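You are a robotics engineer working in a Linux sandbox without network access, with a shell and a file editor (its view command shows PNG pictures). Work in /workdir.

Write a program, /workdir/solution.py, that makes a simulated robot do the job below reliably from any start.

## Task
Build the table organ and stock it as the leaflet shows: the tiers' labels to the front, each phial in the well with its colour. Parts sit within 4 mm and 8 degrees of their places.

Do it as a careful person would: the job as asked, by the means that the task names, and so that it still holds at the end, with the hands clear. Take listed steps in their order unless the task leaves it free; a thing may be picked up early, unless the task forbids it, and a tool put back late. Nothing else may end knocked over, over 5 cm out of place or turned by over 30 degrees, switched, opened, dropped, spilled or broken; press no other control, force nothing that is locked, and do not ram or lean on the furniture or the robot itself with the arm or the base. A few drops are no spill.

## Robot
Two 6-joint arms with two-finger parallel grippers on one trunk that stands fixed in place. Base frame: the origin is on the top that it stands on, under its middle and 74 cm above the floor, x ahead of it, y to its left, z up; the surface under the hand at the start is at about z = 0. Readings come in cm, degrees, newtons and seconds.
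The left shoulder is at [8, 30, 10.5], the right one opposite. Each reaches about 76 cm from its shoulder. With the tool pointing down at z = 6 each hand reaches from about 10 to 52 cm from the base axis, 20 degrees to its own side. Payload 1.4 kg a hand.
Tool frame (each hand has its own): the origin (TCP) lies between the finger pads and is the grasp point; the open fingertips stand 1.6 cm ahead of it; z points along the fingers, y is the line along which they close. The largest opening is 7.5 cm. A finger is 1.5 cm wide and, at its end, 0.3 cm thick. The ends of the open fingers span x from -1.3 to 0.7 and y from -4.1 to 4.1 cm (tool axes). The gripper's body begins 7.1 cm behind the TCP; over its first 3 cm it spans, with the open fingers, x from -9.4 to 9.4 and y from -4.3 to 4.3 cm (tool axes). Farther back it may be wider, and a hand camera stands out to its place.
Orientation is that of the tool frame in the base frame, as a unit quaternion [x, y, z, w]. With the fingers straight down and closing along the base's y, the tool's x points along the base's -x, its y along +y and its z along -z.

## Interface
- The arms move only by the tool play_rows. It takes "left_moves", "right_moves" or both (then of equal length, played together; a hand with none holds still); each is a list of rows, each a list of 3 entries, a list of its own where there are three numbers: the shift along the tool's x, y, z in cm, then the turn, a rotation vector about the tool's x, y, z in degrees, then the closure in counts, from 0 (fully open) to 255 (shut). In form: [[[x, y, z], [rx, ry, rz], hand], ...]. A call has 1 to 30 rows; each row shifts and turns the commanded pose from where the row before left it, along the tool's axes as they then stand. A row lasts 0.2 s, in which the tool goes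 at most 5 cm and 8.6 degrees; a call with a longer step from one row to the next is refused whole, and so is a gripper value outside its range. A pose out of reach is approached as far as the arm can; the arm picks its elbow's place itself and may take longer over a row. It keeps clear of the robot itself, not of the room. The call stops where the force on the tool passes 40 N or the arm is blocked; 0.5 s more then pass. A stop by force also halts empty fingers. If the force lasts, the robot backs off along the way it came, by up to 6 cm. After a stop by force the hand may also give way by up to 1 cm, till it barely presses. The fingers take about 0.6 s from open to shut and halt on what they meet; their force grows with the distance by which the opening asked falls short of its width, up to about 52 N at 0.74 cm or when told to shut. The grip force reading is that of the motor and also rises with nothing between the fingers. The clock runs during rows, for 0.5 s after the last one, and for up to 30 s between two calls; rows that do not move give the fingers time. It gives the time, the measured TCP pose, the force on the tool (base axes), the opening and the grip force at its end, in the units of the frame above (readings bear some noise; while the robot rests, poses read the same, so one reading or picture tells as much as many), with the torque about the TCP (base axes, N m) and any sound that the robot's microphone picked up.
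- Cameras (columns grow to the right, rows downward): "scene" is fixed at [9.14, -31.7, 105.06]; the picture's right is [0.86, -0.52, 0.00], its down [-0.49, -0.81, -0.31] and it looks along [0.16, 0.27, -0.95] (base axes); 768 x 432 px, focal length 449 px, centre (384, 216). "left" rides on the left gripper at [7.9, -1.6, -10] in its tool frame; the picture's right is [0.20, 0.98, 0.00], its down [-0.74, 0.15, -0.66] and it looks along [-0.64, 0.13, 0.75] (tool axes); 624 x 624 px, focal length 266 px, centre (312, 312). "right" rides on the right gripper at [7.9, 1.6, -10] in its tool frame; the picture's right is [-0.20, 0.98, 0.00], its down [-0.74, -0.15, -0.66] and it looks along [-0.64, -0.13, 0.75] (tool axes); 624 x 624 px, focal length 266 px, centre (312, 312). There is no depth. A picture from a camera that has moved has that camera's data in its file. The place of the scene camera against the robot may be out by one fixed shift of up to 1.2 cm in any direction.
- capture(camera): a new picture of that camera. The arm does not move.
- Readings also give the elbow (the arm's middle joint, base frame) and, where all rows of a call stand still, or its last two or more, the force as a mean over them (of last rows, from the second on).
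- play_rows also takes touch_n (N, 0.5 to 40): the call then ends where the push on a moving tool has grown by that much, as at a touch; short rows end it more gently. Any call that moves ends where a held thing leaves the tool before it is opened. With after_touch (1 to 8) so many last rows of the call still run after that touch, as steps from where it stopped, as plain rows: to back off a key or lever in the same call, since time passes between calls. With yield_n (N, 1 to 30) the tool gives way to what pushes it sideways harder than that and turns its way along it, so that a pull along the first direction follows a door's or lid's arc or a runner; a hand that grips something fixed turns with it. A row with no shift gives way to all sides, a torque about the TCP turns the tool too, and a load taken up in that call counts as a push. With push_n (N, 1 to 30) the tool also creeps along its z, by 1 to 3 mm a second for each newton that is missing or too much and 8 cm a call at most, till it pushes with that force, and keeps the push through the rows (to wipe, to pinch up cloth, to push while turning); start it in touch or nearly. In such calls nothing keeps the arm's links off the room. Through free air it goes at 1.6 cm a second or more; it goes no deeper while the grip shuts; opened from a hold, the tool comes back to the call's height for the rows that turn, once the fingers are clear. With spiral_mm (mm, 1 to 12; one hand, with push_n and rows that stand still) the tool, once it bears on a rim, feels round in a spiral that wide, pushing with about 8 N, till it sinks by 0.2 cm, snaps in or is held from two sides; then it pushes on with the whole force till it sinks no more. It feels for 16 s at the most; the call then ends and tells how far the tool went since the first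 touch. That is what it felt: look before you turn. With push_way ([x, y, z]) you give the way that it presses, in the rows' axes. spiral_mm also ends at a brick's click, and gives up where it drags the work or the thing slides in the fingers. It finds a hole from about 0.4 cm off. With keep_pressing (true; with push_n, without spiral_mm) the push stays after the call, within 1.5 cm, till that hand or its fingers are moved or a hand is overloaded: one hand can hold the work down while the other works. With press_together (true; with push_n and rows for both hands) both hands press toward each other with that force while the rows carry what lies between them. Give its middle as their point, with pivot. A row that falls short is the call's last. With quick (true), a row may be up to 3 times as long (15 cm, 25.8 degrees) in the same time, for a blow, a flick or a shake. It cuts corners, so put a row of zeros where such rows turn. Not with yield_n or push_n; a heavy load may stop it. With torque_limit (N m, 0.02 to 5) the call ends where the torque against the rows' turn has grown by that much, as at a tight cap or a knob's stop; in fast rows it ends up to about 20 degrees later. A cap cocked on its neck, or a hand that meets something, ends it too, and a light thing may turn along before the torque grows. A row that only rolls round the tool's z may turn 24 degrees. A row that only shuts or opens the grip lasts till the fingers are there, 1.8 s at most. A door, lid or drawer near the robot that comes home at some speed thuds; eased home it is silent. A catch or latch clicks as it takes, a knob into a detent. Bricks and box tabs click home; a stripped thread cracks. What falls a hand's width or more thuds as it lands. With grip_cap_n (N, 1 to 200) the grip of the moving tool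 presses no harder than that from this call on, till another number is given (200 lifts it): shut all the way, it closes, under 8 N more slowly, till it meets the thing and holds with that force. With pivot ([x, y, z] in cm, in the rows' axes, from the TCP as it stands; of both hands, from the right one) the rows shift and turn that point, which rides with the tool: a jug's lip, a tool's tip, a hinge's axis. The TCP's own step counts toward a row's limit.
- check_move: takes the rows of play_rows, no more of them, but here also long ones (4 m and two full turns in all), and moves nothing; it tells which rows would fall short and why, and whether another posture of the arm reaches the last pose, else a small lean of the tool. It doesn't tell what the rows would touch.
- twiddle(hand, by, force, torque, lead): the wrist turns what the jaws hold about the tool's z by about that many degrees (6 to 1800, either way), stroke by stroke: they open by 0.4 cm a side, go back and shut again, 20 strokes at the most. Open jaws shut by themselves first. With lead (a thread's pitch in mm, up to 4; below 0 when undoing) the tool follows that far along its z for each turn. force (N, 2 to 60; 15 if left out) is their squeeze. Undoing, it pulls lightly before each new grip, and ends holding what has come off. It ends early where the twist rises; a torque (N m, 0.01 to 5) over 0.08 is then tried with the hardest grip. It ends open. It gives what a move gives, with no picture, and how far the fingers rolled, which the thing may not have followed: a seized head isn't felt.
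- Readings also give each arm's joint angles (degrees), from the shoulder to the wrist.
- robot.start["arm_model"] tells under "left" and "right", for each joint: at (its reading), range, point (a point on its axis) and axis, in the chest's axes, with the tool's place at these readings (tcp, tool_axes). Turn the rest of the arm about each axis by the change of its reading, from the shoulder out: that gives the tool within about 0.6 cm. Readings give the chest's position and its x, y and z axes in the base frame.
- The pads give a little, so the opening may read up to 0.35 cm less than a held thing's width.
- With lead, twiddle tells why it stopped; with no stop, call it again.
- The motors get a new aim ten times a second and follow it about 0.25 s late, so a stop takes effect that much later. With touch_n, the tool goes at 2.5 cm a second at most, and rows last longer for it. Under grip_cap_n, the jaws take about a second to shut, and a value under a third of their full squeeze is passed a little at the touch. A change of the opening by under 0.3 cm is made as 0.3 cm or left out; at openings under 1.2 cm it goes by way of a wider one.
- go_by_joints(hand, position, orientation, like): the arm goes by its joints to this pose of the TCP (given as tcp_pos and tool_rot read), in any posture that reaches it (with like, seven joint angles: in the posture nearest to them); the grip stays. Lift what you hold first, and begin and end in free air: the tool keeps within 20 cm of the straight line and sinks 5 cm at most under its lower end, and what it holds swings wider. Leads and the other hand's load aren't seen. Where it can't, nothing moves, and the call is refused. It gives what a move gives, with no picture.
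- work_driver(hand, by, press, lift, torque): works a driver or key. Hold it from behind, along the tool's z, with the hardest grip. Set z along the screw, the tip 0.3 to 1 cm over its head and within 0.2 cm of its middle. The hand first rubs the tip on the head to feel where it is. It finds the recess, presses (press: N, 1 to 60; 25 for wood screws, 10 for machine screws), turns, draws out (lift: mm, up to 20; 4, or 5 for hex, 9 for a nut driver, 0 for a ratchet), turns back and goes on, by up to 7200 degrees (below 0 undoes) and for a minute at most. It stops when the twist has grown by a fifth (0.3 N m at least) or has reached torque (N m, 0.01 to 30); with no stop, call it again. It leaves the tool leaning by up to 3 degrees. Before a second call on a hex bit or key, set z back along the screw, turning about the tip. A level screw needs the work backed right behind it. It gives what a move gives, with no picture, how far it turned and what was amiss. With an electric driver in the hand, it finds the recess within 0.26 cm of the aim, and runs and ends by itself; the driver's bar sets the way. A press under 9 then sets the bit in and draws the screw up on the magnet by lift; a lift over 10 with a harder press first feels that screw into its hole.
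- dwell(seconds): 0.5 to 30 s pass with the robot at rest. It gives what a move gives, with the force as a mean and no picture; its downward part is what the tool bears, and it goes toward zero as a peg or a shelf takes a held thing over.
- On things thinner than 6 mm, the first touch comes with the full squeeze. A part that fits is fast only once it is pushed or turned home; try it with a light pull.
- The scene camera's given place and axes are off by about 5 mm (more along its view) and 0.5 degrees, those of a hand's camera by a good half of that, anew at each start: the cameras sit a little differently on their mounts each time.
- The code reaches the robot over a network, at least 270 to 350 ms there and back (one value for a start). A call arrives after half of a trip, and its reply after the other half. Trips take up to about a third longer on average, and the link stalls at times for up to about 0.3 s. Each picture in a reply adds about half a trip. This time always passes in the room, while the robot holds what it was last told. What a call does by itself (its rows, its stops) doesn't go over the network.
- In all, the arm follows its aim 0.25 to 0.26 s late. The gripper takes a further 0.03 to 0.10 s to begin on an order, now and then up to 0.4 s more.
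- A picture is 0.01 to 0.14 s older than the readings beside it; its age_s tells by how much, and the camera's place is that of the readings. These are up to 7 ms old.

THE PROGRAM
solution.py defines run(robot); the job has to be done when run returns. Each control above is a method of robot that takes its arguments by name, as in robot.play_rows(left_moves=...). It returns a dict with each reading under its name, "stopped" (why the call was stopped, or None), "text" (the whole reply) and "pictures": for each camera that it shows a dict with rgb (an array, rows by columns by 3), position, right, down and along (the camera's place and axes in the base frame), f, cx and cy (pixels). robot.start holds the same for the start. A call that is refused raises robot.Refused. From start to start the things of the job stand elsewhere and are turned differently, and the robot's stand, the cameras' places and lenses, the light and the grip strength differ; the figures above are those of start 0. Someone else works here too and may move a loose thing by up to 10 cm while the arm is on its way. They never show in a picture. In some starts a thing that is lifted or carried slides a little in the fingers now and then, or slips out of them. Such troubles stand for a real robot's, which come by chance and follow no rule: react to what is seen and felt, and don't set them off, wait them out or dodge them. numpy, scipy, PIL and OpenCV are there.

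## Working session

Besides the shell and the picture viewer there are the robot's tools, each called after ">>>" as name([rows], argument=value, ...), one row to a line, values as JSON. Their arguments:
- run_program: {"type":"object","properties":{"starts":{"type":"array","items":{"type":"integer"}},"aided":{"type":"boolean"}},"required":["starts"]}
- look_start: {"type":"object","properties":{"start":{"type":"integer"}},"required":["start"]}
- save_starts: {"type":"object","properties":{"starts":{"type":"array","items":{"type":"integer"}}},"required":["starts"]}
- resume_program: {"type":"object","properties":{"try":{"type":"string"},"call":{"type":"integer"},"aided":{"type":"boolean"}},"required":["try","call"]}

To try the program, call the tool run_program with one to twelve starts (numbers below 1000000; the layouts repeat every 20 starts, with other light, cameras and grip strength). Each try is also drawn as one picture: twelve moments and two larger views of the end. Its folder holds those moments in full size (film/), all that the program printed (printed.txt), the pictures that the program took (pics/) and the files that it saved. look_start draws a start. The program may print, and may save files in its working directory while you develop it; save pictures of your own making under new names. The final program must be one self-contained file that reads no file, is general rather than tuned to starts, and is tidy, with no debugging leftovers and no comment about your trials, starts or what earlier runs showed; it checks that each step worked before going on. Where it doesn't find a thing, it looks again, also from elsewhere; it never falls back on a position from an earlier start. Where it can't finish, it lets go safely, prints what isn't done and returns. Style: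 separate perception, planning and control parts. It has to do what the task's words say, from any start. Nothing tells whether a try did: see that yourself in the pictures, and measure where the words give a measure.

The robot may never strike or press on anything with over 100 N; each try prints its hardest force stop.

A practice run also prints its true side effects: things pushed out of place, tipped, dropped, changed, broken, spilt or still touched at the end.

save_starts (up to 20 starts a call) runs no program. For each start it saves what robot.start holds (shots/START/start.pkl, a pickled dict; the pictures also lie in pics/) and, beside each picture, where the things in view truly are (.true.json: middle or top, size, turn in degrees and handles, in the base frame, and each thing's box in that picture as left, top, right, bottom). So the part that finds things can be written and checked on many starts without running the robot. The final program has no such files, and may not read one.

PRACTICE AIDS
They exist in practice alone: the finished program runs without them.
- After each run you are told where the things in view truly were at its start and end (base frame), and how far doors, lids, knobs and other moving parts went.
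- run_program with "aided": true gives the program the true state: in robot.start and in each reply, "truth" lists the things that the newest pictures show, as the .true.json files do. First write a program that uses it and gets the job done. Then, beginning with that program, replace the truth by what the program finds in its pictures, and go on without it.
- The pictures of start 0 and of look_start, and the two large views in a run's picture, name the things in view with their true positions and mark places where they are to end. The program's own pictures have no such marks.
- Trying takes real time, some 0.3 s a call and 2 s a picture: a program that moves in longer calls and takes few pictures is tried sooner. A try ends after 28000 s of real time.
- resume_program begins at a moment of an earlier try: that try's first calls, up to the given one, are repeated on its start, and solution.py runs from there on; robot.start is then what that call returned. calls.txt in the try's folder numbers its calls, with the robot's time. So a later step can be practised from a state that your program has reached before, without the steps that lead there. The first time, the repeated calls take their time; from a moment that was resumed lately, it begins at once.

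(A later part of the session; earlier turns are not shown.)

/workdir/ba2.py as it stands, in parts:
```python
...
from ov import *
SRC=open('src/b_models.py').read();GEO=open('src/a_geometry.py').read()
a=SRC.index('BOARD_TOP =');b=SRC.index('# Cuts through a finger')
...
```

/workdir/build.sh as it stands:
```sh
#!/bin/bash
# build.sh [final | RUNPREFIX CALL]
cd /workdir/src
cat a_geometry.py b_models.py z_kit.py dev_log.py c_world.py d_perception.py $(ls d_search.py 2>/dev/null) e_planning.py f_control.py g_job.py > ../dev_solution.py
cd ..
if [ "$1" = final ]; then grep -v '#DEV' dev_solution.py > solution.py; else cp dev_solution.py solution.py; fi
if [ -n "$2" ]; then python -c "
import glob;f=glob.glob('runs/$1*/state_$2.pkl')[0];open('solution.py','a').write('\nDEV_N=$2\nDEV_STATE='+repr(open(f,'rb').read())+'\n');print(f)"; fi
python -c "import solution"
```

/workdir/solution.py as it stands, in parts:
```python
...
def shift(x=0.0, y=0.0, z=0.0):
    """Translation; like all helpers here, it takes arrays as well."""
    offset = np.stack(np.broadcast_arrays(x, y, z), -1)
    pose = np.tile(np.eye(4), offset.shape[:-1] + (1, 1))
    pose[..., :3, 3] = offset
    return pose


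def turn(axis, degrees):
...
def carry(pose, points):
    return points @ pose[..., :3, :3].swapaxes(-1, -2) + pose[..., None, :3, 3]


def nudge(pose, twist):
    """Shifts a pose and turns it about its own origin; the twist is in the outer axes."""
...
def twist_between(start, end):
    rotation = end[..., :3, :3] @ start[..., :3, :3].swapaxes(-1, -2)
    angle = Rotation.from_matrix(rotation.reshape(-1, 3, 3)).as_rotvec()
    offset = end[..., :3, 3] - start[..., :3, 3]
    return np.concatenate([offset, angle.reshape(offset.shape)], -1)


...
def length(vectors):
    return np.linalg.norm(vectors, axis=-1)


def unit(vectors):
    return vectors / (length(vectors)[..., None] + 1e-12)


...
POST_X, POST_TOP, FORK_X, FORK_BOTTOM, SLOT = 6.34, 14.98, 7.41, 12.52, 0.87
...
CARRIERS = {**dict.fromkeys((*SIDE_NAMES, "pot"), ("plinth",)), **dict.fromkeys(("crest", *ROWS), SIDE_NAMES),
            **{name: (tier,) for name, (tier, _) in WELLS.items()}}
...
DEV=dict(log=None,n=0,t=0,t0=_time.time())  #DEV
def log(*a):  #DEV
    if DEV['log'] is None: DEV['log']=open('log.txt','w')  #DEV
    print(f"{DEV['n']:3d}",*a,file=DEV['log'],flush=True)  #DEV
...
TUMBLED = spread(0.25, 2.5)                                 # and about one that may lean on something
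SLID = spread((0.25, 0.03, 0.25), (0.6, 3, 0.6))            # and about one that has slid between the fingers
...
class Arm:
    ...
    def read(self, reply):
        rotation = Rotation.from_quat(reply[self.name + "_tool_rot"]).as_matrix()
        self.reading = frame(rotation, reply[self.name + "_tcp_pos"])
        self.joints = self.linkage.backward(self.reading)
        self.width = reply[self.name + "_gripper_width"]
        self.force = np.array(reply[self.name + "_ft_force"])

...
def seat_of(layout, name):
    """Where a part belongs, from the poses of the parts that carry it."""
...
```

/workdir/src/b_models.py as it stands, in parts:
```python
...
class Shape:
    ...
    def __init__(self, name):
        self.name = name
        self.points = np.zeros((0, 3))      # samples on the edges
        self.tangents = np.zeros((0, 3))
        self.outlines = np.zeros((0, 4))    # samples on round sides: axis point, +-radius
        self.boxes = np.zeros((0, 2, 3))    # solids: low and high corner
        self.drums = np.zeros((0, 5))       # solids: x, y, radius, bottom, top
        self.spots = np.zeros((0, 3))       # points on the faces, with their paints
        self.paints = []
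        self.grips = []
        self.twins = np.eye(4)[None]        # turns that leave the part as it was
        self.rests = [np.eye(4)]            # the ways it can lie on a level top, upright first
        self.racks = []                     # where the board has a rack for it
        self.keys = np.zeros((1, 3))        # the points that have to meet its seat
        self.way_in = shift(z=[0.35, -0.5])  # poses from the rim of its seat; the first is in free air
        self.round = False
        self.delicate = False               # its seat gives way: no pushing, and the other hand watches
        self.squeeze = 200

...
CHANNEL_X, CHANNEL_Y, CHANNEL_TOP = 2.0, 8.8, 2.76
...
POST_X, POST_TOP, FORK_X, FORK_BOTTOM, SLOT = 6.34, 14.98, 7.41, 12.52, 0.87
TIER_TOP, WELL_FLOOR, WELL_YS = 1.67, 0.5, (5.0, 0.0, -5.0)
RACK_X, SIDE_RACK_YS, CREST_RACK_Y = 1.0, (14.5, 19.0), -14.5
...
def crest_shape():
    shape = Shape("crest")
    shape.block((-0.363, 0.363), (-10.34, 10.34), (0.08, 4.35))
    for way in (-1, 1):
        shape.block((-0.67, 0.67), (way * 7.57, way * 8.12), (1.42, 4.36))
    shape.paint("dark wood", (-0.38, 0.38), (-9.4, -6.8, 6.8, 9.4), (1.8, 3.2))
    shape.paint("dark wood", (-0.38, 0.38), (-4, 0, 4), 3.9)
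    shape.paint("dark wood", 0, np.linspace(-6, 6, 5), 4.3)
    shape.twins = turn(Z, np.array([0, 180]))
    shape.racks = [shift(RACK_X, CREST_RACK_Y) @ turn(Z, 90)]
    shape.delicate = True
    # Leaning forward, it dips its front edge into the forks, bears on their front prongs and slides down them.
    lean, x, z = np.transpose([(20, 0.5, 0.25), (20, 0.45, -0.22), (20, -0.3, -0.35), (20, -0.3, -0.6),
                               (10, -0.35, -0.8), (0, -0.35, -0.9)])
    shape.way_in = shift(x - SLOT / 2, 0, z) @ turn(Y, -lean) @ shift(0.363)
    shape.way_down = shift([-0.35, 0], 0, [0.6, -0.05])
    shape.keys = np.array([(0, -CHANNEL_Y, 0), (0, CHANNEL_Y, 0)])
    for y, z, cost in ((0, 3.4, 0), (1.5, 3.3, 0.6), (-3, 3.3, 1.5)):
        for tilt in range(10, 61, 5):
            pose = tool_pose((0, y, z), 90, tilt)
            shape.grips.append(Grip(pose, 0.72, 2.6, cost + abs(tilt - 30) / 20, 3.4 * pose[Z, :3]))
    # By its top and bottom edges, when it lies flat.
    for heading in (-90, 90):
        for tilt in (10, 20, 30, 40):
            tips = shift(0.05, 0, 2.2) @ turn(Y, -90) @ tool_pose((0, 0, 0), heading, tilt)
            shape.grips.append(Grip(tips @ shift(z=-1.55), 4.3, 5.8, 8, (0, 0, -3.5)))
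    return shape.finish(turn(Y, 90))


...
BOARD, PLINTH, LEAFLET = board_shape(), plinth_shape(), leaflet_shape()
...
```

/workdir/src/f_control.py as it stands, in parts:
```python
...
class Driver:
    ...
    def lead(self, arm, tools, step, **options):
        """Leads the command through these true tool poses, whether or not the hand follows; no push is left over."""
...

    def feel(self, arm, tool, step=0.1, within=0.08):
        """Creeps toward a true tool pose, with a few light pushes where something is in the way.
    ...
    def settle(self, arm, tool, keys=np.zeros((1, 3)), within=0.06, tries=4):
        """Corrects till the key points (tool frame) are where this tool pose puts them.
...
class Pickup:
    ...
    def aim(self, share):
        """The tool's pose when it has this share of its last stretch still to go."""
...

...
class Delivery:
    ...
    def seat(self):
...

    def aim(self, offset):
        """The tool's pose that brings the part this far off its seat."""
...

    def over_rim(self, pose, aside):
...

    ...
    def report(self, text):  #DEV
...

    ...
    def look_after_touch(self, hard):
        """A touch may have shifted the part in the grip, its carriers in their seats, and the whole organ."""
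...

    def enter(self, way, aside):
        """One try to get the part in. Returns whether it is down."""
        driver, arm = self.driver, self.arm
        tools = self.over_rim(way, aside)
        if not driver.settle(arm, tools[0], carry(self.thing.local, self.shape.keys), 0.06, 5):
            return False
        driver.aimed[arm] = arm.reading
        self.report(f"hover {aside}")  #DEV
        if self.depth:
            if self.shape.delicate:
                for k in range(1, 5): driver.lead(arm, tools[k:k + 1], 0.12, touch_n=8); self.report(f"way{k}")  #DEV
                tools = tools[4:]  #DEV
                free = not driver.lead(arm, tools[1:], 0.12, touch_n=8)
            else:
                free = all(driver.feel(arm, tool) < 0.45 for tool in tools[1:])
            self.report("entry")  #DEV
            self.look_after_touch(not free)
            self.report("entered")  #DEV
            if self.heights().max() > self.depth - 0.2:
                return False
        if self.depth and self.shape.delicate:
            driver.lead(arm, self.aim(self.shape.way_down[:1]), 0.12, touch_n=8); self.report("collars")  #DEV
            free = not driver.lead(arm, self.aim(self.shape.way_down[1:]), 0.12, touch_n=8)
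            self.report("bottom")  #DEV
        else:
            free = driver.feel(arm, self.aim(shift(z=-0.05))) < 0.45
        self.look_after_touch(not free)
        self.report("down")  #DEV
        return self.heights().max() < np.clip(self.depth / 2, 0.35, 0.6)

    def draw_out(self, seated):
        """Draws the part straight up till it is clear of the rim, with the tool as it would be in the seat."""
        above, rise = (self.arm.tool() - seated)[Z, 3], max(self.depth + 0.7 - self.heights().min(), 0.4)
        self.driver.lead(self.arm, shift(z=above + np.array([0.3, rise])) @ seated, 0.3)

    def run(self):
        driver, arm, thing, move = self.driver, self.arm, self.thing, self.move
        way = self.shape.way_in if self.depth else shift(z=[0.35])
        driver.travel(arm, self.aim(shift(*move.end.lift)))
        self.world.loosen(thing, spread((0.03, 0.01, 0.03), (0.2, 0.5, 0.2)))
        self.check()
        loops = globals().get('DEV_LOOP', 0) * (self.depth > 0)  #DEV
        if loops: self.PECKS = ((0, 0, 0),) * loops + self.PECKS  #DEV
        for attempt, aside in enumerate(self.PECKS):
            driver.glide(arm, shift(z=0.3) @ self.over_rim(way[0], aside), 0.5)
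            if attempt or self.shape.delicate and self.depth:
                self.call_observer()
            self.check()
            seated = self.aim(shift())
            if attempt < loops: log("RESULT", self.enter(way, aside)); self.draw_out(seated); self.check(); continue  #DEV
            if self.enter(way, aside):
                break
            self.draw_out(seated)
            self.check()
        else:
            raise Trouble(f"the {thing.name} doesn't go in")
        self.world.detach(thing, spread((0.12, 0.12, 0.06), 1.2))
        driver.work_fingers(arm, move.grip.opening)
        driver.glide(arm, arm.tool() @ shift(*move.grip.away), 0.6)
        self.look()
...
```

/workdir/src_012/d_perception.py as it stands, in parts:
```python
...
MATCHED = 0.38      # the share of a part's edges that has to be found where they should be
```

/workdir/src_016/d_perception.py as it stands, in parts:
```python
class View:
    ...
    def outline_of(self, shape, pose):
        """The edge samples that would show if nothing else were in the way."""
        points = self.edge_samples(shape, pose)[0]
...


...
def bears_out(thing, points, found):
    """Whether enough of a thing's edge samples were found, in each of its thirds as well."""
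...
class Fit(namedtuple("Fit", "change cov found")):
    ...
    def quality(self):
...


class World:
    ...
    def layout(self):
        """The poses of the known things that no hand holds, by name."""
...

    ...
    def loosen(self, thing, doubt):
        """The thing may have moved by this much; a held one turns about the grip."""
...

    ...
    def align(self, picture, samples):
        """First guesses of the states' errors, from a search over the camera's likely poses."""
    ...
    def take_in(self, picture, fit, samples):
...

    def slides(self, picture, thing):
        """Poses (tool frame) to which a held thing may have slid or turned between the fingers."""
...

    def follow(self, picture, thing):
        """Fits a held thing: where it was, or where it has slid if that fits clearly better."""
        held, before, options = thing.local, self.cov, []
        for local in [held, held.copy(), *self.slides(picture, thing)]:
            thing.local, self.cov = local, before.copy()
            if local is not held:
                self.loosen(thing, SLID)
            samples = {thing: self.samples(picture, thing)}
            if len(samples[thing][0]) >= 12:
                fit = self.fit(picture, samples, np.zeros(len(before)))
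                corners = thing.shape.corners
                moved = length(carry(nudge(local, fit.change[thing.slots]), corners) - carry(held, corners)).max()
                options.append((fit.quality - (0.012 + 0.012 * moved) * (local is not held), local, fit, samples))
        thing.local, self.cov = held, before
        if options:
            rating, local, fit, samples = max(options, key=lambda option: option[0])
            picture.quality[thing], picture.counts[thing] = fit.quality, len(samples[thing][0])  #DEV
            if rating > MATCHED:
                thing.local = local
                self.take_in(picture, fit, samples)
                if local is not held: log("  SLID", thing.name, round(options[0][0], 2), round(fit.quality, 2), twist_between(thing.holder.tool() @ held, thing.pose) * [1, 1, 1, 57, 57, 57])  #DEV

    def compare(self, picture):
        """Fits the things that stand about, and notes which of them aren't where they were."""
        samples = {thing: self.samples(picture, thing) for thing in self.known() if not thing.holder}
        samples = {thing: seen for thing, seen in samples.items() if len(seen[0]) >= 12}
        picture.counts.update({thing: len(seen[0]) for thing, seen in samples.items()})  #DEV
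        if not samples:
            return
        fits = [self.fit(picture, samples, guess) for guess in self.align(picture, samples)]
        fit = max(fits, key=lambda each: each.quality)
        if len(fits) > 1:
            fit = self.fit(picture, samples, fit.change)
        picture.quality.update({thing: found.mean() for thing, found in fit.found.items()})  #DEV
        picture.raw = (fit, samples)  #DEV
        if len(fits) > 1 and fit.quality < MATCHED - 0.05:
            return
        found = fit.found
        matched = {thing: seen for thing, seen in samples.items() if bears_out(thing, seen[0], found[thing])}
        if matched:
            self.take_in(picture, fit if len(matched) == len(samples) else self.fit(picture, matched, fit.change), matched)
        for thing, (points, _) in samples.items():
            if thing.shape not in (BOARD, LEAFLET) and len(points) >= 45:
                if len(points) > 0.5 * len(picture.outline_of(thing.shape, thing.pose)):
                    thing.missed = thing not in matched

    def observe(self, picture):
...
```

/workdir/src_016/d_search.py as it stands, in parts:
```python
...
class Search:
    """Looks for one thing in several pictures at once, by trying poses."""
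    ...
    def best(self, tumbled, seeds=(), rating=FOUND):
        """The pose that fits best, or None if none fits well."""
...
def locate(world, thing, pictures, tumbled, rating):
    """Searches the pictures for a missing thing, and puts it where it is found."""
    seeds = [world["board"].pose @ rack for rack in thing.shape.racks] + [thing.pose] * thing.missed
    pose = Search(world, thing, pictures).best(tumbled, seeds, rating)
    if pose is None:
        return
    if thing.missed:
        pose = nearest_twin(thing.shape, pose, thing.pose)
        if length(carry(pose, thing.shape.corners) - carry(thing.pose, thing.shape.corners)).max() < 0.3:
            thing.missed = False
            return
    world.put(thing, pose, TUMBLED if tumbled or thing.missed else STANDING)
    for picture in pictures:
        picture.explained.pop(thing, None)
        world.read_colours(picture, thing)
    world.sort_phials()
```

```bash
cd /workdir; grep -E 'hover|way[0-9]|entry|entered|collars|bottom|down|RESULT|held off|TROUBLE|STOP|!' runs/018_start40/log.txt | cut -c1-150
```

```text
 20   hover (0, 0, 0) [0.44 0.04 2.84 0.43 0.04 2.87] [  0.2  -20.12   0.03] [2.4 0.3 1.4]
 21   way1 [ 0.47 -0.1   2.46  0.47 -0.1   2.46] [  0.13 -20.21  -0.  ] [2.2 1.1 1.6]
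 22   way2 [ 0.03  0.06  2.38 -0.04  0.06  2.39] [  0.19 -21.     0.21] [2.5 0.5 1. ]
 23   way3 [ 0.06  0.12  2.19 -0.03  0.12  2.27] [  0.4  -21.37   0.24] [ 2.1 -0.2  2.1]
 24   way4 [0.09 0.09 1.98 0.1  0.09 1.89] [ -0.23 -11.51  -0.  ] [-1.6  0.5 -1.7]
 25   entry [ 0.01 -0.03  1.64 -0.01 -0.03  1.52] [-0.37 -1.2   0.08] [-2.5 -0.6 -2. ]
 27   entered [-0.01  0.06  1.67  0.    0.06  1.6 ] [-0.2  -1.23 -0.06] [-2.5 -0.6 -2. ]
 28   collars [-0.04 -0.11  0.66 -0.01 -0.11  0.56] [-0.35 -0.88 -0.09] [1.5 0.8 1. ]
 29   bottom [ 0.07 -0.08  0.08  0.07 -0.08 -0.06] [-0.46 -0.48 -0.02] [0.1 0.5 1.2]
 31   down [ 0.04 -0.16  0.1   0.12 -0.16 -0.11] [-0.67 -0.43 -0.26] [0.1 0.5 1.2]
 31 RESULT True
 38   hover (0, 0, 0) [0.37 0.01 2.92 0.41 0.01 2.96] [  0.27 -20.09  -0.15] [1.2 0.4 0.6]
 39   way1 [ 0.4  -0.07  2.46  0.49 -0.07  2.49] [  0.23 -20.29  -0.32] [1.3 0.5 1.7]
 40   way2 [-0.03  0.04  2.45 -0.04  0.04  2.47] [  0.26 -20.96   0.03] [2.2 0.1 1.2]
 41   way3 [ 0.05  0.09  2.35 -0.    0.09  2.36] [  0.22 -21.29   0.16] [1.9 0.1 1.4]
 42   way4 [0.31 0.19 2.28 0.25 0.18 2.27] [  0.1  -12.24   0.21] [-2.9 -0.2  2.4]
 43   entry [0.12 0.14 2.04 0.08 0.14 2.03] [-0.01 -1.58  0.11] [-2.6 -0.8  1.5]
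 45   entered [ 0.11  0.11  2.53 -0.01  0.1   2.09] [-1.42 -2.1   0.4 ] [-2.6 -0.8  1.5]
 45 RESULT False
 53   hover (0, 0, 0) [0.43 0.02 2.81 0.44 0.02 2.79] [  0.13 -20.07  -0.03] [2.3 0.3 1.1]
 54   way1 [ 0.43 -0.04  2.41  0.45 -0.04  2.41] [  0.2  -20.13  -0.06] [1.2 0.3 1.8]
 55   way2 [-0.04 -0.01  2.44 -0.05 -0.01  2.47] [  0.31 -21.06  -0.01] [ 2.5 -0.5  0.2]
 56   way3 [0.05 0.   2.25 0.06 0.   2.28] [  0.31 -21.2   -0.07] [-1.  -0.4 -0.8]
 57   way4 [0.29 0.07 2.25 0.16 0.07 2.26] [  0.2  -12.27   0.43] [-2.7 -0.9  1.8]
 58   entry [0.22 0.12 2.05 0.13 0.12 2.13] [ 0.28 -1.46  0.3 ] [-2.1 -0.3  2.3]
 60   entered [ 0.14  0.11  2.45 -0.    0.11  2.19] [-0.82 -1.59  0.49] [-2.1 -0.3  2.3]
 60 RESULT False
 71   hover (0, 0, 0) [0.4  0.05 2.88 0.45 0.05 2.9 ] [  0.24 -20.16  -0.18] [-0.4 -1.4 -0.6]
 72   way1 [0.37 0.07 2.43 0.32 0.07 2.41] [  0.17 -19.77   0.16] [ 0.2 -0.8  1.8]
 73   way2 [ 0.02  0.1   2.44 -0.05  0.1   2.36] [  0.02 -20.81   0.24] [ 2.  -0.1  0.3]
 74   way3 [0.08 0.11 2.29 0.06 0.11 2.26] [  0.13 -21.     0.07] [1.8 0.2 2.6]
 75   way4 [0.23 0.13 2.24 0.13 0.13 2.19] [  0.01 -12.08   0.33] [-2.   0.1  2.1]
 76   entry [0.17 0.19 2.03 0.03 0.19 2.16] [ 0.46 -1.85  0.45] [-1.3  0.8  2.9]
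 78   entered [0.11 0.13 2.46 0.04 0.12 1.93] [-1.71 -1.91  0.28] [-1.3  0.8  2.9]
 78 RESULT False
 86   hover (0, 0, 0) [ 0.38 -0.    2.84  0.42 -0.    2.79] [  0.04 -19.89  -0.11] [ 1.7 -0.8  0.4]
 87   way1 [ 0.35 -0.07  2.45  0.4  -0.07  2.51] [  0.41 -20.03  -0.18] [-1.7 -0.1 -0.3]
 88   way2 [-0.01  0.02  2.42 -0.06  0.02  2.56] [  0.71 -21.06   0.06] [ 3.  -0.3  1.1]
 89   way3 [ 0.02  0.05  2.3  -0.    0.05  2.47] [  0.82 -21.45  -0.04] [2.  0.2 2.2]
 90   way4 [0.11 0.06 2.28 0.12 0.06 2.39] [  0.5  -12.84  -0.07] [-2.5 -0.7  2.5]
 91   entry [ 0.08  0.33  2.18 -0.08  0.32  2.58] [ 1.34 -1.81  0.5 ] [-2.7  0.1  3.1]
 93   entered [ 0.06  0.17  2.49 -0.11  0.17  2.47] [-0.06 -1.89  0.57] [-2.7  0.1  3.1]
 93 RESULT False
101   hover (0, 0, 0) [0.37 0.03 2.83 0.41 0.03 2.77] [  0.03 -19.86  -0.12] [-0.8 -0.4 -0.6]
102   way1 [ 0.4  -0.07  2.47  0.42 -0.07  2.39] [ -0.04 -20.01  -0.02] [ 1.7 -0.2  1.3]
103   way2 [ 0.05 -0.    2.42  0.02 -0.    2.39] [  0.15 -21.07   0.1 ] [2.7 0.  0.4]
104   way3 [0.06 0.04 2.37 0.   0.03 2.31] [  0.08 -21.22   0.2 ] [ 2.3 -0.8  1.2]
105   way4 [0.24 0.15 2.32 0.17 0.15 2.37] [  0.33 -12.09   0.2 ] [-1.7 -0.2  3. ]
106   entry [0.19 0.18 2.11 0.08 0.18 2.28] [ 0.58 -2.42  0.35] [-1.9 -0.9  2.3]
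108   entered [0.13 0.13 2.5  0.04 0.13 2.18] [-1.   -2.69  0.31] [-1.9 -0.9  2.3]
108 RESULT False
117   hover (0, 0, 0) [ 0.39 -0.    2.79  0.42 -0.    2.87] [  0.47 -20.    -0.17] [1.8 0.2 0.7]
118   way1 [0.37 0.1  2.49 0.31 0.1  2.53] [  0.4  -20.09   0.15] [ 1.5  0.3 -0.5]
119   way2 [-0.06  0.04  2.53 -0.12  0.04  2.51] [  0.23 -20.95   0.18] [ 2.5 -0.6  0.7]
120   way3 [-0.02  0.    2.47 -0.05  0.    2.44] [  0.19 -20.9    0.1 ] [ 1.3 -0.1  0.9]
121   way4 [0.12 0.08 2.34 0.07 0.08 2.35] [  0.2  -12.     0.14] [-1.5 -0.9  0.8]
122   entry [0.11 0.21 2.2  0.02 0.21 2.27] [ 0.29 -1.97  0.28] [-2.5 -0.7  2.9]
124   entered [0.13 0.17 2.48 0.04 0.17 2.3 ] [-0.57 -2.25  0.31] [-2.5 -0.7  2.9]
135   hover (0, 0, 0) [0.39 0.03 2.99 0.4  0.03 2.92] [  0.03 -19.9   -0.02] [-2.2  0.2 -3.4]
136   way1 [ 0.35 -0.06  2.47  0.31 -0.06  2.37] [ -0.04 -19.57   0.17] [ 0.5  0.4 -0.1]
137   way2 [ 0.06 -0.06  2.45  0.07 -0.06  2.43] [  0.2  -21.02  -0.05] [2.8 0.7 0.1]
138   way3 [0.04 0.03 2.32 0.08 0.03 2.34] [  0.31 -21.4   -0.17] [ 1.7  0.3 -0.4]
139   way4 [0.2  0.07 2.31 0.16 0.07 2.37] [  0.37 -12.66   0.09] [-1.6 -0.5  1.9]
140   entry [0.24 0.19 2.14 0.1  0.18 2.24] [ 0.37 -2.42  0.47] [-1.4  0.4  2.6]
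142   entered [0.12 0.01 2.52 0.   0.01 2.25] [-0.85 -2.55  0.38] [-1.4  0.4  2.6]
153   hover (0.13, 0, -0.05) [0.59 0.03 2.82 0.56 0.03 2.82] [  0.28 -20.16   0.07] [0.2 0.1 0. ]
154   way1 [0.42 0.06 2.42 0.43 0.06 2.49] [  0.48 -19.77  -0.09] [-1.7 -0.6 -2.5]
155   way2 [-0.1   0.04  2.34 -0.02  0.04  2.39] [  0.38 -20.39  -0.33] [ 1.4  0.1 -0.7]
156   way3 [-0.08  0.03  2.22  0.01  0.03  2.28] [  0.43 -20.93  -0.35] [2.8 0.4 1.6]
157   way4 [ 0.07 -0.03  1.96  0.11 -0.03  2.02] [  0.32 -11.24  -0.18] [-1.5  0.3 -0.8]
158   entry [-0.01 -0.01  1.63  0.02 -0.01  1.58] [-0.16 -0.96 -0.08] [-1.7  0.3 -1.5]
160   entered [-0.01  0.07  1.7   0.    0.07  1.85] [ 0.53 -0.97 -0.03] [-1.7  0.3 -1.5]
161   collars [-0.1   0.07  0.63 -0.1   0.07  0.72] [ 0.3  -0.62 -0.02] [1.8 0.4 0.5]
162   bottom [-0.05  0.02  0.13 -0.04  0.02  0.19] [ 0.19 -0.15 -0.04] [-1.1 -0.4  0.2]
164   down [-0.04 -0.06  0.13  0.03 -0.06  0.04] [-0.3   0.02 -0.23] [-1.1 -0.4  0.2]
```

```bash
cd /workdir; python - <<'E'
p='src/f_control.py';s=open(p).read()
s=s.replace('''        for attempt, aside in enumerate(self.PECKS):
''','''        for attempt, aside in enumerate(self.PECKS):
            if loops and 'DEV_WAYS' in globals(): way = DEV_WAYS[attempt % len(DEV_WAYS)]; log("VARIANT", attempt % len(DEV_WAYS))  #DEV
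            if loops and attempt == loops: raise SystemExit  #DEV
''')
s=s.replace('''for k in range(1, 5): driver''','''for k in range(1, len(tools) - 1): driver''').replace("tools = tools[4:]  #DEV","tools = tools[-2:]  #DEV")
open(p,'w').write(s)
E
cat > ways.py <<'E'
def W(*rows):
    lean, gap, dip = np.transpose(rows)
    return shift(-SLOT / 2) @ turn(Y, -lean) @ shift(gap + 0.363, 0, -dip)
DEV_WAYS=[W((25,0.6,0.0),(25,0.35,0.28),(25,-0.9,0.28),(12,-0.9,0.35),(8,-0.8,0.75),(0,-0.4,0.95)),
          W((25,0.6,0.0),(25,0.35,0.28),(25,-1.3,0.28),(12,-1.3,0.35),(8,-1.1,0.8),(0,-0.4,0.95))]
E
./build.sh 016_start40 86; echo "DEV_LOOP=8" >> solution.py; cat ways.py >> solution.py; python -c "import solution"
```

```text
runs/016_start40/state_86.pkl
```

>>> resume_program(try="016_start40", call=86)

```text
start 40: the program ran to its end; ended at 461 s after 171 calls; force stops 0; side effects: pupil crest is still touched; picture: runs/019_start40/film.png
truly, at the start (base frame, cm): stepped organ side middle [34.5, 5.5, 8.7], turned -90.0 degrees; stepped organ side middle [34.5, 10.0, 8.7], turned -90.0 degrees; organ crest board middle [34.5, -23.5, 3.4], turned 0.0 degrees; base note tier middle [34.5, -37.3, 2.1], turned -180.0 degrees; brown capped phial middle [31.2, 22.0, 4.2], turned -90.0 degrees; blue capped phial middle [37.4, 28.0, 4.2], turned -90.0 degrees; red capped phial middle [24.8, 17.9, 4.2], turned -90.0 degrees; heart note tier middle [34.5, -45.1, 2.1], turned -180.0 degrees; pink capped phial middle [35.7, 16.6, 4.2], turned -45.0 degrees; purple capped phial middle [24.5, 29.3, 4.2], turned 31.0 degrees; white capped phial middle [31.2, 16.0, 4.2], turned -90.0 degrees; head note tier middle [34.5, -29.5, 2.1], turned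 -180.0 degrees; yellow capped phial middle [37.4, 22.0, 4.2], turned -90.0 degrees; orange capped phial middle [25.0, 22.0, 4.2], turned -90.0 degrees; green capped phial middle [31.2, 28.0, 4.2], turned -90.0 degrees; china blotter pot middle [46.3, 20.1, 4.3], turned 162.0 degrees
truly, at the end (base frame, cm): stepped organ side middle [35.4, -17.8, 10.3], turned -90.0 degrees; stepped organ side middle [35.4, -0.1, 10.3], turned -90.0 degrees; organ crest board middle [43.0, -9.0, 20.7], turned 90.0 degrees; base note tier middle [34.5, -37.3, 2.1], turned -180.0 degrees; brown capped phial middle [31.2, 22.0, 4.2], turned -90.0 degrees; blue capped phial middle [37.4, 28.0, 4.2], turned -90.0 degrees; red capped phial middle [24.8, 17.9, 4.2], turned -90.0 degrees; heart note tier middle [34.5, -45.1, 2.1], turned -180.0 degrees; pink capped phial middle [35.7, 16.6, 4.2], turned -45.0 degrees; purple capped phial middle [24.5, 29.3, 4.2], turned 31.0 degrees; white capped phial middle [31.2, 16.0, 4.2], turned -90.0 degrees; head note tier middle [34.5, -29.5, 2.1], turned -180.0 degrees; yellow capped phial middle [37.4, 22.0, 4.2], turned -90.0 degrees; orange capped phial middle [25.0, 22.0, 4.2], turned -90.0 degrees; green capped phial middle [31.2, 28.0, 4.2], turned -90.0 degrees; china blotter pot middle [46.3, 20.1, 4.3], turned 162.0 degrees
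```

```bash
cd /workdir; grep -E 'VARI|hover|way[0-9]|entry|entered|collars|bottom|down|RESULT|held off|TROUBLE|STOP|!' runs/019_start40/log.txt | cut -c1-120
```

```text
 16 VARIANT 0
 21   hover (0, 0, 0) [ 0.48 -0.01  2.88  0.47 -0.01  2.89] [  0.16 -25.32   0.01] [1.9 0.6 1.3]
 22   way1 [ 0.28 -0.01  2.61  0.28 -0.02  2.55] [ -0.06 -24.81   0.05] [2.1 0.4 0.7]
 23   way2 [-0.08  0.05  2.4  -0.09  0.05  2.41] [  0.18 -26.48   0.  ] [3.2 0.4 1.7]
 24   way3 [-0.12 -0.01  2.3  -0.12 -0.01  2.33] [  0.19 -13.95  -0.02] [ 0.7 -0.3 -0.2]
 25   way4 [-0.1   0.05  1.94 -0.01  0.05  1.97] [  0.14 -10.14  -0.32] [-1.8  1.1 -0.7]
 26   entry [-0.1  -0.06  1.61 -0.04 -0.06  1.52] [-0.28 -1.22 -0.19] [-0.9  0.4 -1.9]
 28   entered [-0.04  0.04  1.62  0.04  0.05  1.66] [ 0.16 -1.46 -0.25] [-0.9  0.4 -1.9]
 29   collars [-0.05  0.04  0.78 -0.05  0.04  0.75] [-0.1  -0.62  0.01] [ 2.1 -0.1  0.2]
 30   bottom [ 0.07 -0.03  0.09  0.07 -0.03 -0.02] [-0.36 -0.01 -0.01] [-0.5  0.5  0.4]
 32   down [ 0.03 -0.13  0.11  0.07 -0.13 -0.1 ] [-0.67  0.04 -0.11] [-0.5  0.5  0.4]
 32 RESULT True
 35 VARIANT 1
 40   hover (0, 0, 0) [0.49 0.01 2.88 0.41 0.01 2.8 ] [ -0.05 -25.07   0.3 ] [-1.7 -1.2 -1.4]
 41   way1 [0.46 0.06 2.66 0.43 0.06 2.67] [  0.23 -25.23   0.06] [-1.1 -0.4 -0.8]
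 42   way2 [-0.18  0.19  2.48 -0.11  0.19  2.56] [  0.35 -27.95  -0.29] [ 2.3 -0.3  1.3]
 43   way3 [-0.19  0.2   2.47 -0.32  0.2   2.44] [  0.06 -15.29   0.43] [-0.4  0.  -1.2]
 44   way4 [-0.07  0.42  2.07 -0.29  0.42  2.39] [  1.18 -11.12   0.61] [-0.4 -0.4  0.5]
 45   entry [-0.09  0.57  1.92 -0.23  0.56  2.32] [ 1.3  -1.8   0.46] [-3.4  0.2  0.1]
 47   entered [-0.07  0.56  1.94 -0.31  0.54  2.49] [ 1.82 -1.8   0.75] [-3.4  0.2  0.1]
 47 RESULT False
 50 VARIANT 0
 58   hover (0, 0, 0) [ 0.41 -0.03  2.98  0.4  -0.03  2.95] [  0.06 -24.89   0.03] [-1.1 -0.3 -0.7]
 59   way1 [0.31 0.02 2.46 0.26 0.02 2.39] [ -0.05 -24.7    0.2 ] [ 1.8 -0.8  0.4]
 60   way2 [-0.02  0.12  2.35 -0.03  0.12  2.46] [  0.51 -26.72  -0.07] [3.1 0.4 0.5]
 61   way3 [-0.04  0.1   2.29 -0.09  0.1   2.34] [  0.28 -14.36   0.11] [ 0.  -0.3 -1.5]
 62   way4 [0.03 0.16 1.92 0.02 0.16 1.94] [  0.13 -10.21   0.03] [0.3 0.2 0.1]
 63   entry [0.06 0.14 1.61 0.02 0.14 1.58] [-0.09 -1.11  0.15] [-0.6  0.3 -1.3]
 65   entered [0.02 0.2  1.62 0.05 0.2  1.63] [ 0.03 -1.12 -0.08] [-0.6  0.3 -1.3]
 66   collars [ 0.03  0.43  0.66 -0.02  0.42  1.02] [ 1.16 -0.76  0.15] [0.4 0.5 2.1]
 67   bottom [ 0.12  0.89  0.2  -0.02  0.88  0.93] [ 2.38 -0.5   0.44] [-0.6  0.3  3.4]
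 69   down [0.05 0.54 0.27 0.04 0.52 1.14] [ 2.82 -0.49  0.02] [-0.6  0.3  3.4]
 69 RESULT False
 72 VARIANT 1
 78   hover (0, 0, 0) [ 0.46 -0.02  2.87  0.44 -0.02  2.86] [  0.22 -25.09   0.04] [-1.   1.1 -1.1]
 79   way1 [0.39 0.05 2.51 0.35 0.05 2.5 ] [  0.21 -24.94   0.1 ] [ 0.5  0.2 -0.5]
 80   way2 [-0.12  0.1   2.42 -0.1   0.09  2.53] [  0.6  -27.76  -0.21] [3.4 0.5 1.6]
 81   way3 [-0.1   0.11  2.34 -0.07  0.11  2.39] [  0.29 -14.99  -0.15] [ 0.4 -0.4  0.1]
 82   way4 [-0.06  0.12  1.99 -0.04  0.12  2.1 ] [  0.46 -10.71  -0.09] [-0.2  0.2  0.2]
 83   entry [ 0.01  0.1   1.63 -0.01  0.1   1.57] [-0.18 -1.28  0.06] [-1.8  0.7 -1.6]
 85   entered [0.02 0.25 1.59 0.04 0.25 1.56] [-0.08 -1.25 -0.09] [-1.8  0.7 -1.6]
 86   collars [0.04 0.33 0.79 0.03 0.33 1.03] [ 0.79 -0.94  0.04] [1.4 0.8 3.6]
 87   bottom [0.2  0.72 0.3  0.05 0.71 0.91] [ 2.02 -0.74  0.46] [0.2 0.3 4.4]
 89   down [0.11 0.54 0.38 0.06 0.52 1.15] [ 2.5  -0.8   0.14] [0.2 0.3 4.4]
 89 RESULT False
 92 VARIANT 0
100   hover (0, 0, 0) [ 0.43 -0.01  2.84  0.47 -0.    2.8 ] [  0.13 -24.91  -0.16] [1.5 0.3 0.5]
101   way1 [ 0.4  -0.03  2.51  0.34 -0.03  2.51] [  0.32 -24.86   0.12] [0.9 0.1 1.9]
102   way2 [ 0.01  0.12  2.41 -0.    0.12  2.52] [  0.67 -26.72  -0.08] [1.3 0.  1.7]
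103   way3 [ 0.03 -0.01  2.4  -0.01 -0.01  2.46] [  0.36 -14.64   0.05] [0.  1.1 0.3]
104   way4 [0.16 0.12 2.21 0.12 0.11 2.31] [  0.46 -10.8    0.1 ] [0.9 0.9 6.3]
105   entry [0.16 0.18 1.82 0.1  0.18 1.99] [ 0.57 -1.69  0.19] [-3.1 -0.7  1.4]
107   entered [0.16 0.11 2.53 0.02 0.09 1.8 ] [-2.33 -2.24  0.5 ] [-3.1 -0.7  1.4]
107 RESULT False
110 VARIANT 1
118   hover (0, 0, 0) [ 0.49 -0.07  2.96  0.49 -0.07  2.96] [  0.29 -24.77  -0.04] [-0.9  0.  -1.5]
119   way1 [0.31 0.03 2.44 0.28 0.03 2.5 ] [  0.54 -24.87   0.  ] [0.6 0.5 0. ]
120   way2 [-0.18  0.12  2.33 -0.07  0.12  2.46] [  0.68 -27.71  -0.5 ] [ 3.7 -0.5  1.5]
121   way3 [-0.24  0.07  2.31 -0.13  0.07  2.31] [  0.13 -15.16  -0.38] [ 0.  -0.3 -0.1]
122   way4 [-0.19  0.11  1.91 -0.04  0.11  2.04] [  0.5  -10.91  -0.54] [0.3 0.2 2.8]
123   entry [-0.15  0.02  1.41  0.01  0.02  1.35] [-0.18 -1.48 -0.52] [-1.7 -0.3 -2.1]
125   entered [-0.08  0.12  1.43  0.02  0.12  1.43] [-0.   -1.42 -0.33] [-1.7 -0.3 -2.1]
126   collars [-0.09 -0.07  0.41  0.03 -0.07  0.38] [-0.11 -0.96 -0.39] [ 1.3 -0.3  0.5]
127   bottom [ 0.01 -0.06 -0.04  0.13 -0.06 -0.04] [-0.01 -0.35 -0.38] [-2.6 -0.3 -0.1]
129   down [ 0.01 -0.12  0.    0.04 -0.12 -0.06] [-0.2  -0.16 -0.13] [-2.6 -0.3 -0.1]
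129 RESULT True
132 VARIANT 0
137   hover (0, 0, 0) [0.42 0.   2.91 0.39 0.   2.92] [  0.23 -24.79   0.07] [1.  0.2 0.5]
138   way1 [ 0.4  -0.04  2.49  0.44 -0.04  2.46] [  0.05 -25.51  -0.16] [1.5 0.2 1.6]
139   way2 [-0.04  0.05  2.31  0.04  0.05  2.34] [  0.22 -27.39  -0.35] [ 2.6 -0.1  0.7]
140   way3 [-0.04 -0.06  2.29  0.1  -0.06  2.21] [ -0.19 -14.82  -0.45] [-2.1 -0.6 -2.1]
141   way4 [ 0.01 -0.03  1.91  0.08 -0.03  1.91] [  0.06 -10.48  -0.22] [-1.5 -0.4 -0.7]
142   entry [-0.04 -0.1   1.53  0.05 -0.1   1.48] [-0.17 -1.7  -0.29] [-2.7 -0.4 -2. ]
144   entered [-0.03 -0.01  1.56  0.04 -0.01  1.51] [-0.14 -1.75 -0.24] [-2.7 -0.4 -2. ]
145   collars [ 0.02 -0.17  0.55  0.13 -0.17  0.43] [-0.39 -1.44 -0.36] [2.8 0.9 0.6]
146   bottom [ 0.06 -0.12  0.07  0.16 -0.12 -0.05] [-0.4  -0.94 -0.31] [-0.8  0.4  0.8]
148   down [ 0.05 -0.15  0.07  0.06 -0.15  0.21] [ 0.46 -1.35 -0.03] [-0.8  0.4  0.8]
148 RESULT True
151 VARIANT 1
157   hover (0, 0, 0) [0.48 0.04 2.89 0.44 0.04 2.89] [  0.22 -25.26   0.1 ] [1.6 0.2 0.4]
158   way1 [ 0.33 -0.01  2.49  0.32 -0.01  2.47] [  0.12 -24.82   0.01] [ 0.7 -0.7  0.1]
159   way2 [-0.13  0.06  2.39 -0.15  0.06  2.44] [  0.35 -27.62  -0.03] [ 2.6 -0.2  1.8]
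160   way3 [-0.14  0.11  2.33 -0.16  0.11  2.32] [  0.09 -15.23   0.03] [ 0.2  0.3 -2.1]
161   way4 [-0.03 -0.    1.91 -0.04 -0.    1.99] [  0.35 -11.11  -0.02] [-1.   0.4  0.4]
162   entry [-0.07 -0.11  1.45 -0.03 -0.11  1.45] [ 0.01 -1.17 -0.13] [-2.5 -0.3 -2.6]
164   entered [-0.04 -0.04  1.5   0.03 -0.04  1.55] [ 0.15 -1.11 -0.23] [-2.5 -0.3 -2.6]
165   collars [-0.04 -0.02  0.55  0.05 -0.02  0.57] [ 0.07 -0.83 -0.28] [ 2.  -0.7  0. ]
166   bottom [ 0.01 -0.07  0.05  0.13 -0.07  0.03] [-0.08 -0.26 -0.38] [-0.7  0.1  1.2]
168   down [ 0.   -0.16  0.03  0.07 -0.16 -0.04] [-0.22 -0.14 -0.23] [-0.7  0.1  1.2]
168 RESULT True
171 VARIANT 0
```

```bash
cd /workdir; python - <<'E'
def sub(p,a,b,n=1):
    s=open(p).read();assert s.count(a)>=1,(p,a);open(p,'w').write(s.replace(a,b) if n==0 else s.replace(a,b,n))
def between(p,a,b,new):
    s=open(p).read();i=s.index(a);j=s.index(b,i);open(p,'w').write(s[:i]+new+s[j:])
M='src/b_models.py'
between(M,"    # Leaning forward, it dips","    shape.keys = np.array([(0, -CHANNEL_Y, 0), (0, CHANNEL_Y, 0)])\n    for y, z, cost",
'''    # Leaning forward, it dips its front edge into the forks, bears on their front prongs and slides down them.
    lean, gap, dip = np.transpose([(25, 0.6, 0), (25, 0.3, 0.45), (25, -0.3, 0.45), (25, -1.3, 0.3),
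                                   (12, -1.3, 0.35), (8, -1.1, 0.8), (0, -0.3, 0.95)])
    shape.way_in = shift(-SLOT / 2) @ turn(Y, -lean) @ shift(gap + 0.363, 0, -dip)
    shape.ledge = POST_TOP - FORK_BOTTOM - COLLAR_BOTTOM
''')
sub(M,"(way * 7.57, way * 8.12), (1.42, 4.36))","(way * 7.57, way * 8.12), (COLLAR_BOTTOM, 4.36))")
sub(M,"TIER_TOP, WELL_FLOOR","COLLAR_BOTTOM = 1.42\nTIER_TOP, WELL_FLOOR")
sub(M,"        self.round = False\n","        self.ledge = 0                      # how far over its seat a wider piece of it has to pass the rim\n        self.round = False\n")
C='src/f_control.py'
between(C,"    def enter(self, way, aside):","    def draw_out(",
'''    def line_up(self, tool):
        """Returns whether the part could be brought to where this tool pose puts it."""
        lined_up = self.driver.settle(self.arm, tool, carry(self.thing.local, self.shape.keys), 0.06, 5)
        self.driver.aimed[self.arm] = self.arm.reading
        return lined_up

    def enter(self, way, aside):
        """One try to get the part past the rim of its seat. Returns whether it is."""
        driver, arm = self.driver, self.arm
        tools = self.over_rim(way, aside)
        if not self.line_up(tools[0]):
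            return False
        self.report(f"hover {aside}")  #DEV
        if not self.depth:
            return True
        if self.shape.delicate:
            free = not driver.lead(arm, tools[1:], 0.12, touch_n=10)
        else:
            free = all(driver.feel(arm, tool) < 0.45 for tool in tools[1:])
        self.report("entry")  #DEV
        self.look_after_touch(not free)
        self.report("entered")  #DEV
        return self.heights().max() < self.depth - 0.2

    def lower(self):
        """Takes the part down the rest of the way. Returns whether it is down."""
        ledge, aside = self.shape.ledge * bool(self.depth), np.zeros(2)
        for _ in range(3 if ledge else 1):
            if ledge:
                over_ledge = self.aim(shift(*aside, ledge + 0.35))
                self.driver.lead(self.arm, [over_ledge], 0.15)
                self.line_up(over_ledge)
                self.report("ledge")  #DEV
            free = self.driver.feel(self.arm, self.aim(shift(*aside, -0.05))) < 0.45
            self.look_after_touch(not free)
            self.report("down")  #DEV
            heights = self.heights()
            if heights.max() < np.clip(self.depth / 2, 0.35, 0.6):
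                return True
            ends = carry(self.seat(), self.shape.keys)[:, :2]
            aside = aside + 0.1 * unit(ends[heights.argmin()] - ends[heights.argmax()])
        return False

''')
sub(C,'log("RESULT", self.enter(way, aside))','log("RESULT", self.enter(way, aside) and self.lower())')
sub(C,"            if self.enter(way, aside):\n","            if self.enter(way, aside) and self.lower():\n")
P='src/d_perception.py'
between(P,"    def follow(self, picture, thing):","    def compare(",
'''    def follow(self, picture, thing):
        """Fits a held thing: where it was, or where it has slid if that fits clearly better."""
        held, before, options = thing.local, self.cov, []
        tool, expected = thing.holder.tool(), len(self.samples(picture, thing)[0])
        for local in [held, held.copy(), *self.slides(picture, thing)]:
            thing.local, self.cov = local, before.copy()
            if local is not held:
                self.loosen(thing, SLID)
            samples = {thing: self.samples(picture, thing)}
            count = len(samples[thing][0])
            if count >= 12:
                fit = self.fit(picture, samples, np.zeros(len(before)))
                corners = thing.shape.corners
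                moved = carry(tool @ nudge(local, fit.change[thing.slots]), corners) - carry(tool @ held, corners)
                unlikely = 0.012 + 0.012 * length(moved).max() + 0.1 * max(moved[:, Z].mean() - 0.3, 0)
                rating = 0.45 + (fit.quality - 0.45) * min(count / max(expected, 1), 1)
                options.append((rating - unlikely * (local is not held), local, fit, samples))
        thing.local, self.cov = held, before
        if options:
            rating, local, fit, samples = max(options, key=lambda option: option[0])
            picture.quality[thing], picture.counts[thing] = fit.quality, len(samples[thing][0])  #DEV
            if rating > MATCHED:
                thing.local = local
                self.take_in(picture, fit, samples)
                if local is not held: log("  SLID", thing.name, round(options[0][0], 2), round(fit.quality, 2), twist_between(thing.holder.tool() @ held, thing.pose) * [1, 1, 1, 57, 57, 57])  #DEV

    def refit(self, picture, thing, seen, quality):
        """Tries whether a thing that fits only this well has just shifted or leant a little; returns whether."""
        before, samples = self.cov.copy(), {thing: seen}
        self.loosen(thing, TUMBLED)
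        fit = max((self.fit(picture, samples, guess) for guess in self.align(picture, samples)),
                  key=lambda each: each.quality)
        log("  refit", thing.name, round(quality, 2), round(fit.quality, 2), fit.change[thing.slots] * [1, 1, 1, 57, 57, 57])  #DEV
        if fit.quality > max(MATCHED, quality) + 0.1 and bears_out(thing, seen[0], fit.found[thing]):
            self.take_in(picture, fit, samples)
            return True
        self.cov = before
        return False

''')
sub(P,'''        for thing, (points, _) in samples.items():
            if thing.shape not in (BOARD, LEAFLET) and len(points) >= 45:
                if len(points) > 0.5 * len(picture.outline_of(thing.shape, thing.pose)):
                    thing.missed = thing not in matched
''','''        for thing, seen in samples.items():
            if thing.shape not in (BOARD, LEAFLET) and len(seen[0]) >= 45:
                if len(seen[0]) > 0.5 * len(picture.outline_of(thing.shape, thing.pose)):
                    thing.missed = not (thing in matched or self.refit(picture, thing, seen, found[thing].mean()))
''')
S='src/d_search.py'
sub(S,'''    pose = Search(world, thing, pictures).best(tumbled, seeds, rating)
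''','''    layout = world.layout()
    if thing.name in CARRIERS and all(name in layout for name in CARRIERS[thing.name]):
        seeds.append(seat_of(layout, thing.name).pose)
    pose = Search(world, thing, pictures).best(tumbled, seeds, rating)
''')
E
cat > ways.py <<'E'
E
./build.sh 016_start40 86; echo "DEV_LOOP=8" >> solution.py; cat ways.py >> solution.py; python -c "import solution"
```

```text
runs/016_start40/state_86.pkl
```

>>> resume_program(try="016_start40", call=86)

```text
start 40: the program ran to its end; ended at 499 s after 183 calls; force stops 0; side effects: pupil crest is still touched; picture: runs/020_start40/film.png
truly, at the start (base frame, cm): stepped organ side middle [34.5, 5.5, 8.7], turned -90.0 degrees; stepped organ side middle [34.5, 10.0, 8.7], turned -90.0 degrees; organ crest board middle [34.5, -23.5, 3.4], turned 0.0 degrees; base note tier middle [34.5, -37.3, 2.1], turned -180.0 degrees; brown capped phial middle [31.2, 22.0, 4.2], turned -90.0 degrees; blue capped phial middle [37.4, 28.0, 4.2], turned -90.0 degrees; red capped phial middle [24.8, 17.9, 4.2], turned -90.0 degrees; heart note tier middle [34.5, -45.1, 2.1], turned -180.0 degrees; pink capped phial middle [35.7, 16.6, 4.2], turned -45.0 degrees; purple capped phial middle [24.5, 29.3, 4.2], turned 31.0 degrees; white capped phial middle [31.2, 16.0, 4.2], turned -90.0 degrees; head note tier middle [34.5, -29.5, 2.1], turned -180.0 degrees; yellow capped phial middle [37.4, 22.0, 4.2], turned -90.0 degrees; orange capped phial middle [25.0, 22.0, 4.2], turned -90.0 degrees; green capped phial middle [31.2, 28.0, 4.2], turned -90.0 degrees; china blotter pot middle [46.3, 20.1, 4.3], turned 162.0 degrees
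truly, at the end (base frame, cm): stepped organ side middle [35.5, -17.8, 10.3], turned -90.0 degrees; stepped organ side middle [35.4, -0.1, 10.3], turned -90.0 degrees; organ crest board middle [42.8, -8.9, 20.9], turned 91.0 degrees; base note tier middle [34.5, -37.3, 2.1], turned -180.0 degrees; brown capped phial middle [31.2, 22.0, 4.2], turned -90.0 degrees; blue capped phial middle [37.4, 28.0, 4.2], turned -90.0 degrees; red capped phial middle [24.8, 17.9, 4.2], turned -90.0 degrees; heart note tier middle [34.5, -45.1, 2.1], turned -180.0 degrees; pink capped phial middle [35.7, 16.6, 4.2], turned -45.0 degrees; purple capped phial middle [24.5, 29.3, 4.2], turned 31.0 degrees; white capped phial middle [31.2, 16.0, 4.2], turned -90.0 degrees; head note tier middle [34.5, -29.5, 2.1], turned -180.0 degrees; yellow capped phial middle [37.4, 22.0, 4.2], turned -90.0 degrees; orange capped phial middle [25.0, 22.0, 4.2], turned -90.0 degrees; green capped phial middle [31.2, 28.0, 4.2], turned -90.0 degrees; table organ plinth middle [33.4, -9.0, 2.6], turned -90.0 degrees
```

```bash
cd /workdir; grep -E 'entry|entered|ledge|down|RESULT|held off|TROUBLE|STOP|refit|!' runs/020_start40/log.txt | cut -c1-120
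```

```text
 22   entry [-0.02 -0.01  1.66 -0.02 -0.01  1.62] [-0.1  -1.16  0.01] [-2.7  0.  -2.6]
 24   entered [ 0.02  0.13  1.69 -0.02  0.13  1.74] [ 0.18 -1.32  0.15] [-2.7  0.  -2.6]
 26   ledge [0.01 0.02 1.45 0.05 0.02 1.45] [-0.01 -0.01 -0.11] [-0.4  0.1 -1.1]
 29   down [ 0.02 -0.1   0.02  0.02 -0.1  -0.09] [-0.37  0.3   0.  ] [0.7 0.1 3.9]
 29 RESULT True
 42   entry [-0.05  0.02  1.6   0.01  0.02  1.62] [ 0.07 -1.13 -0.2 ] [-1.9  1.  -1.8]
 44   entered [-0.02  0.12  1.63  0.02  0.12  1.7 ] [ 0.24 -1.23 -0.16] [-1.9  1.  -1.8]
 49   ledge [ 0.05  0.    1.43 -0.03  0.    1.43] [ 0.02 -0.2   0.25] [ 0.9  0.2 -1.3]
 52   down [-0.01 -0.09  0.04 -0.   -0.09 -0.04] [-0.26  0.28 -0.01] [2.6 0.1 3.5]
 52 RESULT True
 61   entry [0.03 0.11 1.55 0.03 0.11 1.6 ] [ 0.17 -1.15 -0.01] [-2.6 -1.  -2.8]
 63   entered [0.03 0.23 1.58 0.03 0.23 1.72] [ 0.45 -1.31 -0.02] [-2.6 -1.  -2.8]
 69   ledge [-0.01 -0.01  1.5  -0.01 -0.01  1.54] [ 0.11 -0.13  0.02] [-2.6 -0.2 -1.8]
 73   down [-0.01 -0.16  0.04  0.05 -0.16 -0.09] [-0.42 -0.05 -0.21] [-1.4  0.3  4.2]
 73 RESULT True
 84   entry [0.08 0.07 1.76 0.07 0.07 1.66] [-0.29 -1.54  0.03] [-3.3  0.  -2.5]
 86   entered [0.04 0.19 1.72 0.01 0.19 1.72] [ 0.01 -1.63  0.11] [-3.3  0.  -2.5]
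 90   ledge [ 0.02  0.03  1.41 -0.03  0.03  1.32] [-0.29  0.17  0.14] [1.9 0.6 1. ]
 93   down [ 0.02 -0.11  0.05  0.05 -0.11 -0.04] [-0.32 -0.09 -0.1 ] [ 1.9 -0.3  1.5]
 93 RESULT True
102   entry [ 0.02 -0.04  1.77  0.08 -0.04  1.7 ] [-0.21 -1.81 -0.18] [-0.4  1.1 -1.8]
104   entered [0.02 0.08 1.75 0.01 0.08 1.76] [ 0.05 -1.82  0.  ] [-0.4  1.1 -1.8]
108   ledge [0.03 0.04 1.31 0.02 0.04 1.34] [ 0.11 -0.01  0.04] [2.6 1.1 0.4]
113   down [-0.04 -0.11  0.06  0.04 -0.11 -0.05] [-0.37 -0.18 -0.24] [2.7 0.9 5. ]
113 RESULT True
123   entry [-0.01 -0.    1.75  0.06 -0.    1.69] [-0.17 -1.43 -0.23] [1.1 0.5 0.7]
125   entered [-0.01  0.11  1.73  0.03  0.11  1.78] [ 0.17 -1.57 -0.12] [1.1 0.5 0.7]
129   ledge [ 0.04  0.02  1.47 -0.01  0.02  1.43] [-0.13 -0.04  0.15] [ 0.3 -0.2 -0.8]
132   down [ 0.   -0.04  0.03  0.01 -0.04 -0.01] [-0.13 -0.15 -0.02] [0.5 0.2 3.9]
132 RESULT True
142   entry [-0.04  0.04  1.69 -0.01  0.04  1.65] [-0.12 -1.16 -0.11] [-1.7  0.1 -1.4]
144   entered [-0.02  0.13  1.7   0.05  0.13  1.72] [ 0.07 -1.35 -0.21] [-1.7  0.1 -1.4]
150   ledge [-0.02  0.09  1.34 -0.01  0.09  1.41] [ 0.24 -0.22 -0.01] [-1.2 -0.4 -1.1]
155   down [ 0.02 -0.12  0.05  0.05 -0.12 -0.03] [-0.26 -0.38 -0.09] [2.  0.4 4.4]
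155 RESULT True
167   entry [ 0.03  0.08  1.68 -0.02  0.08  1.65] [-0.07 -0.96  0.14] [-2.9 -0.3 -2.2]
169   entered [0.02 0.17 1.7  0.01 0.17 1.72] [ 0.1  -0.86  0.03] [-2.9 -0.3 -2.2]
175   ledge [0.02 0.04 1.34 0.03 0.04 1.37] [ 0.1  -0.15 -0.02] [1.8 0.2 1.3]
180   down [ 0.01 -0.09  0.05  0.01 -0.09 -0.06] [-0.35  0.05  0.01] [1.6 0.5 3.1]
180 RESULT True
```

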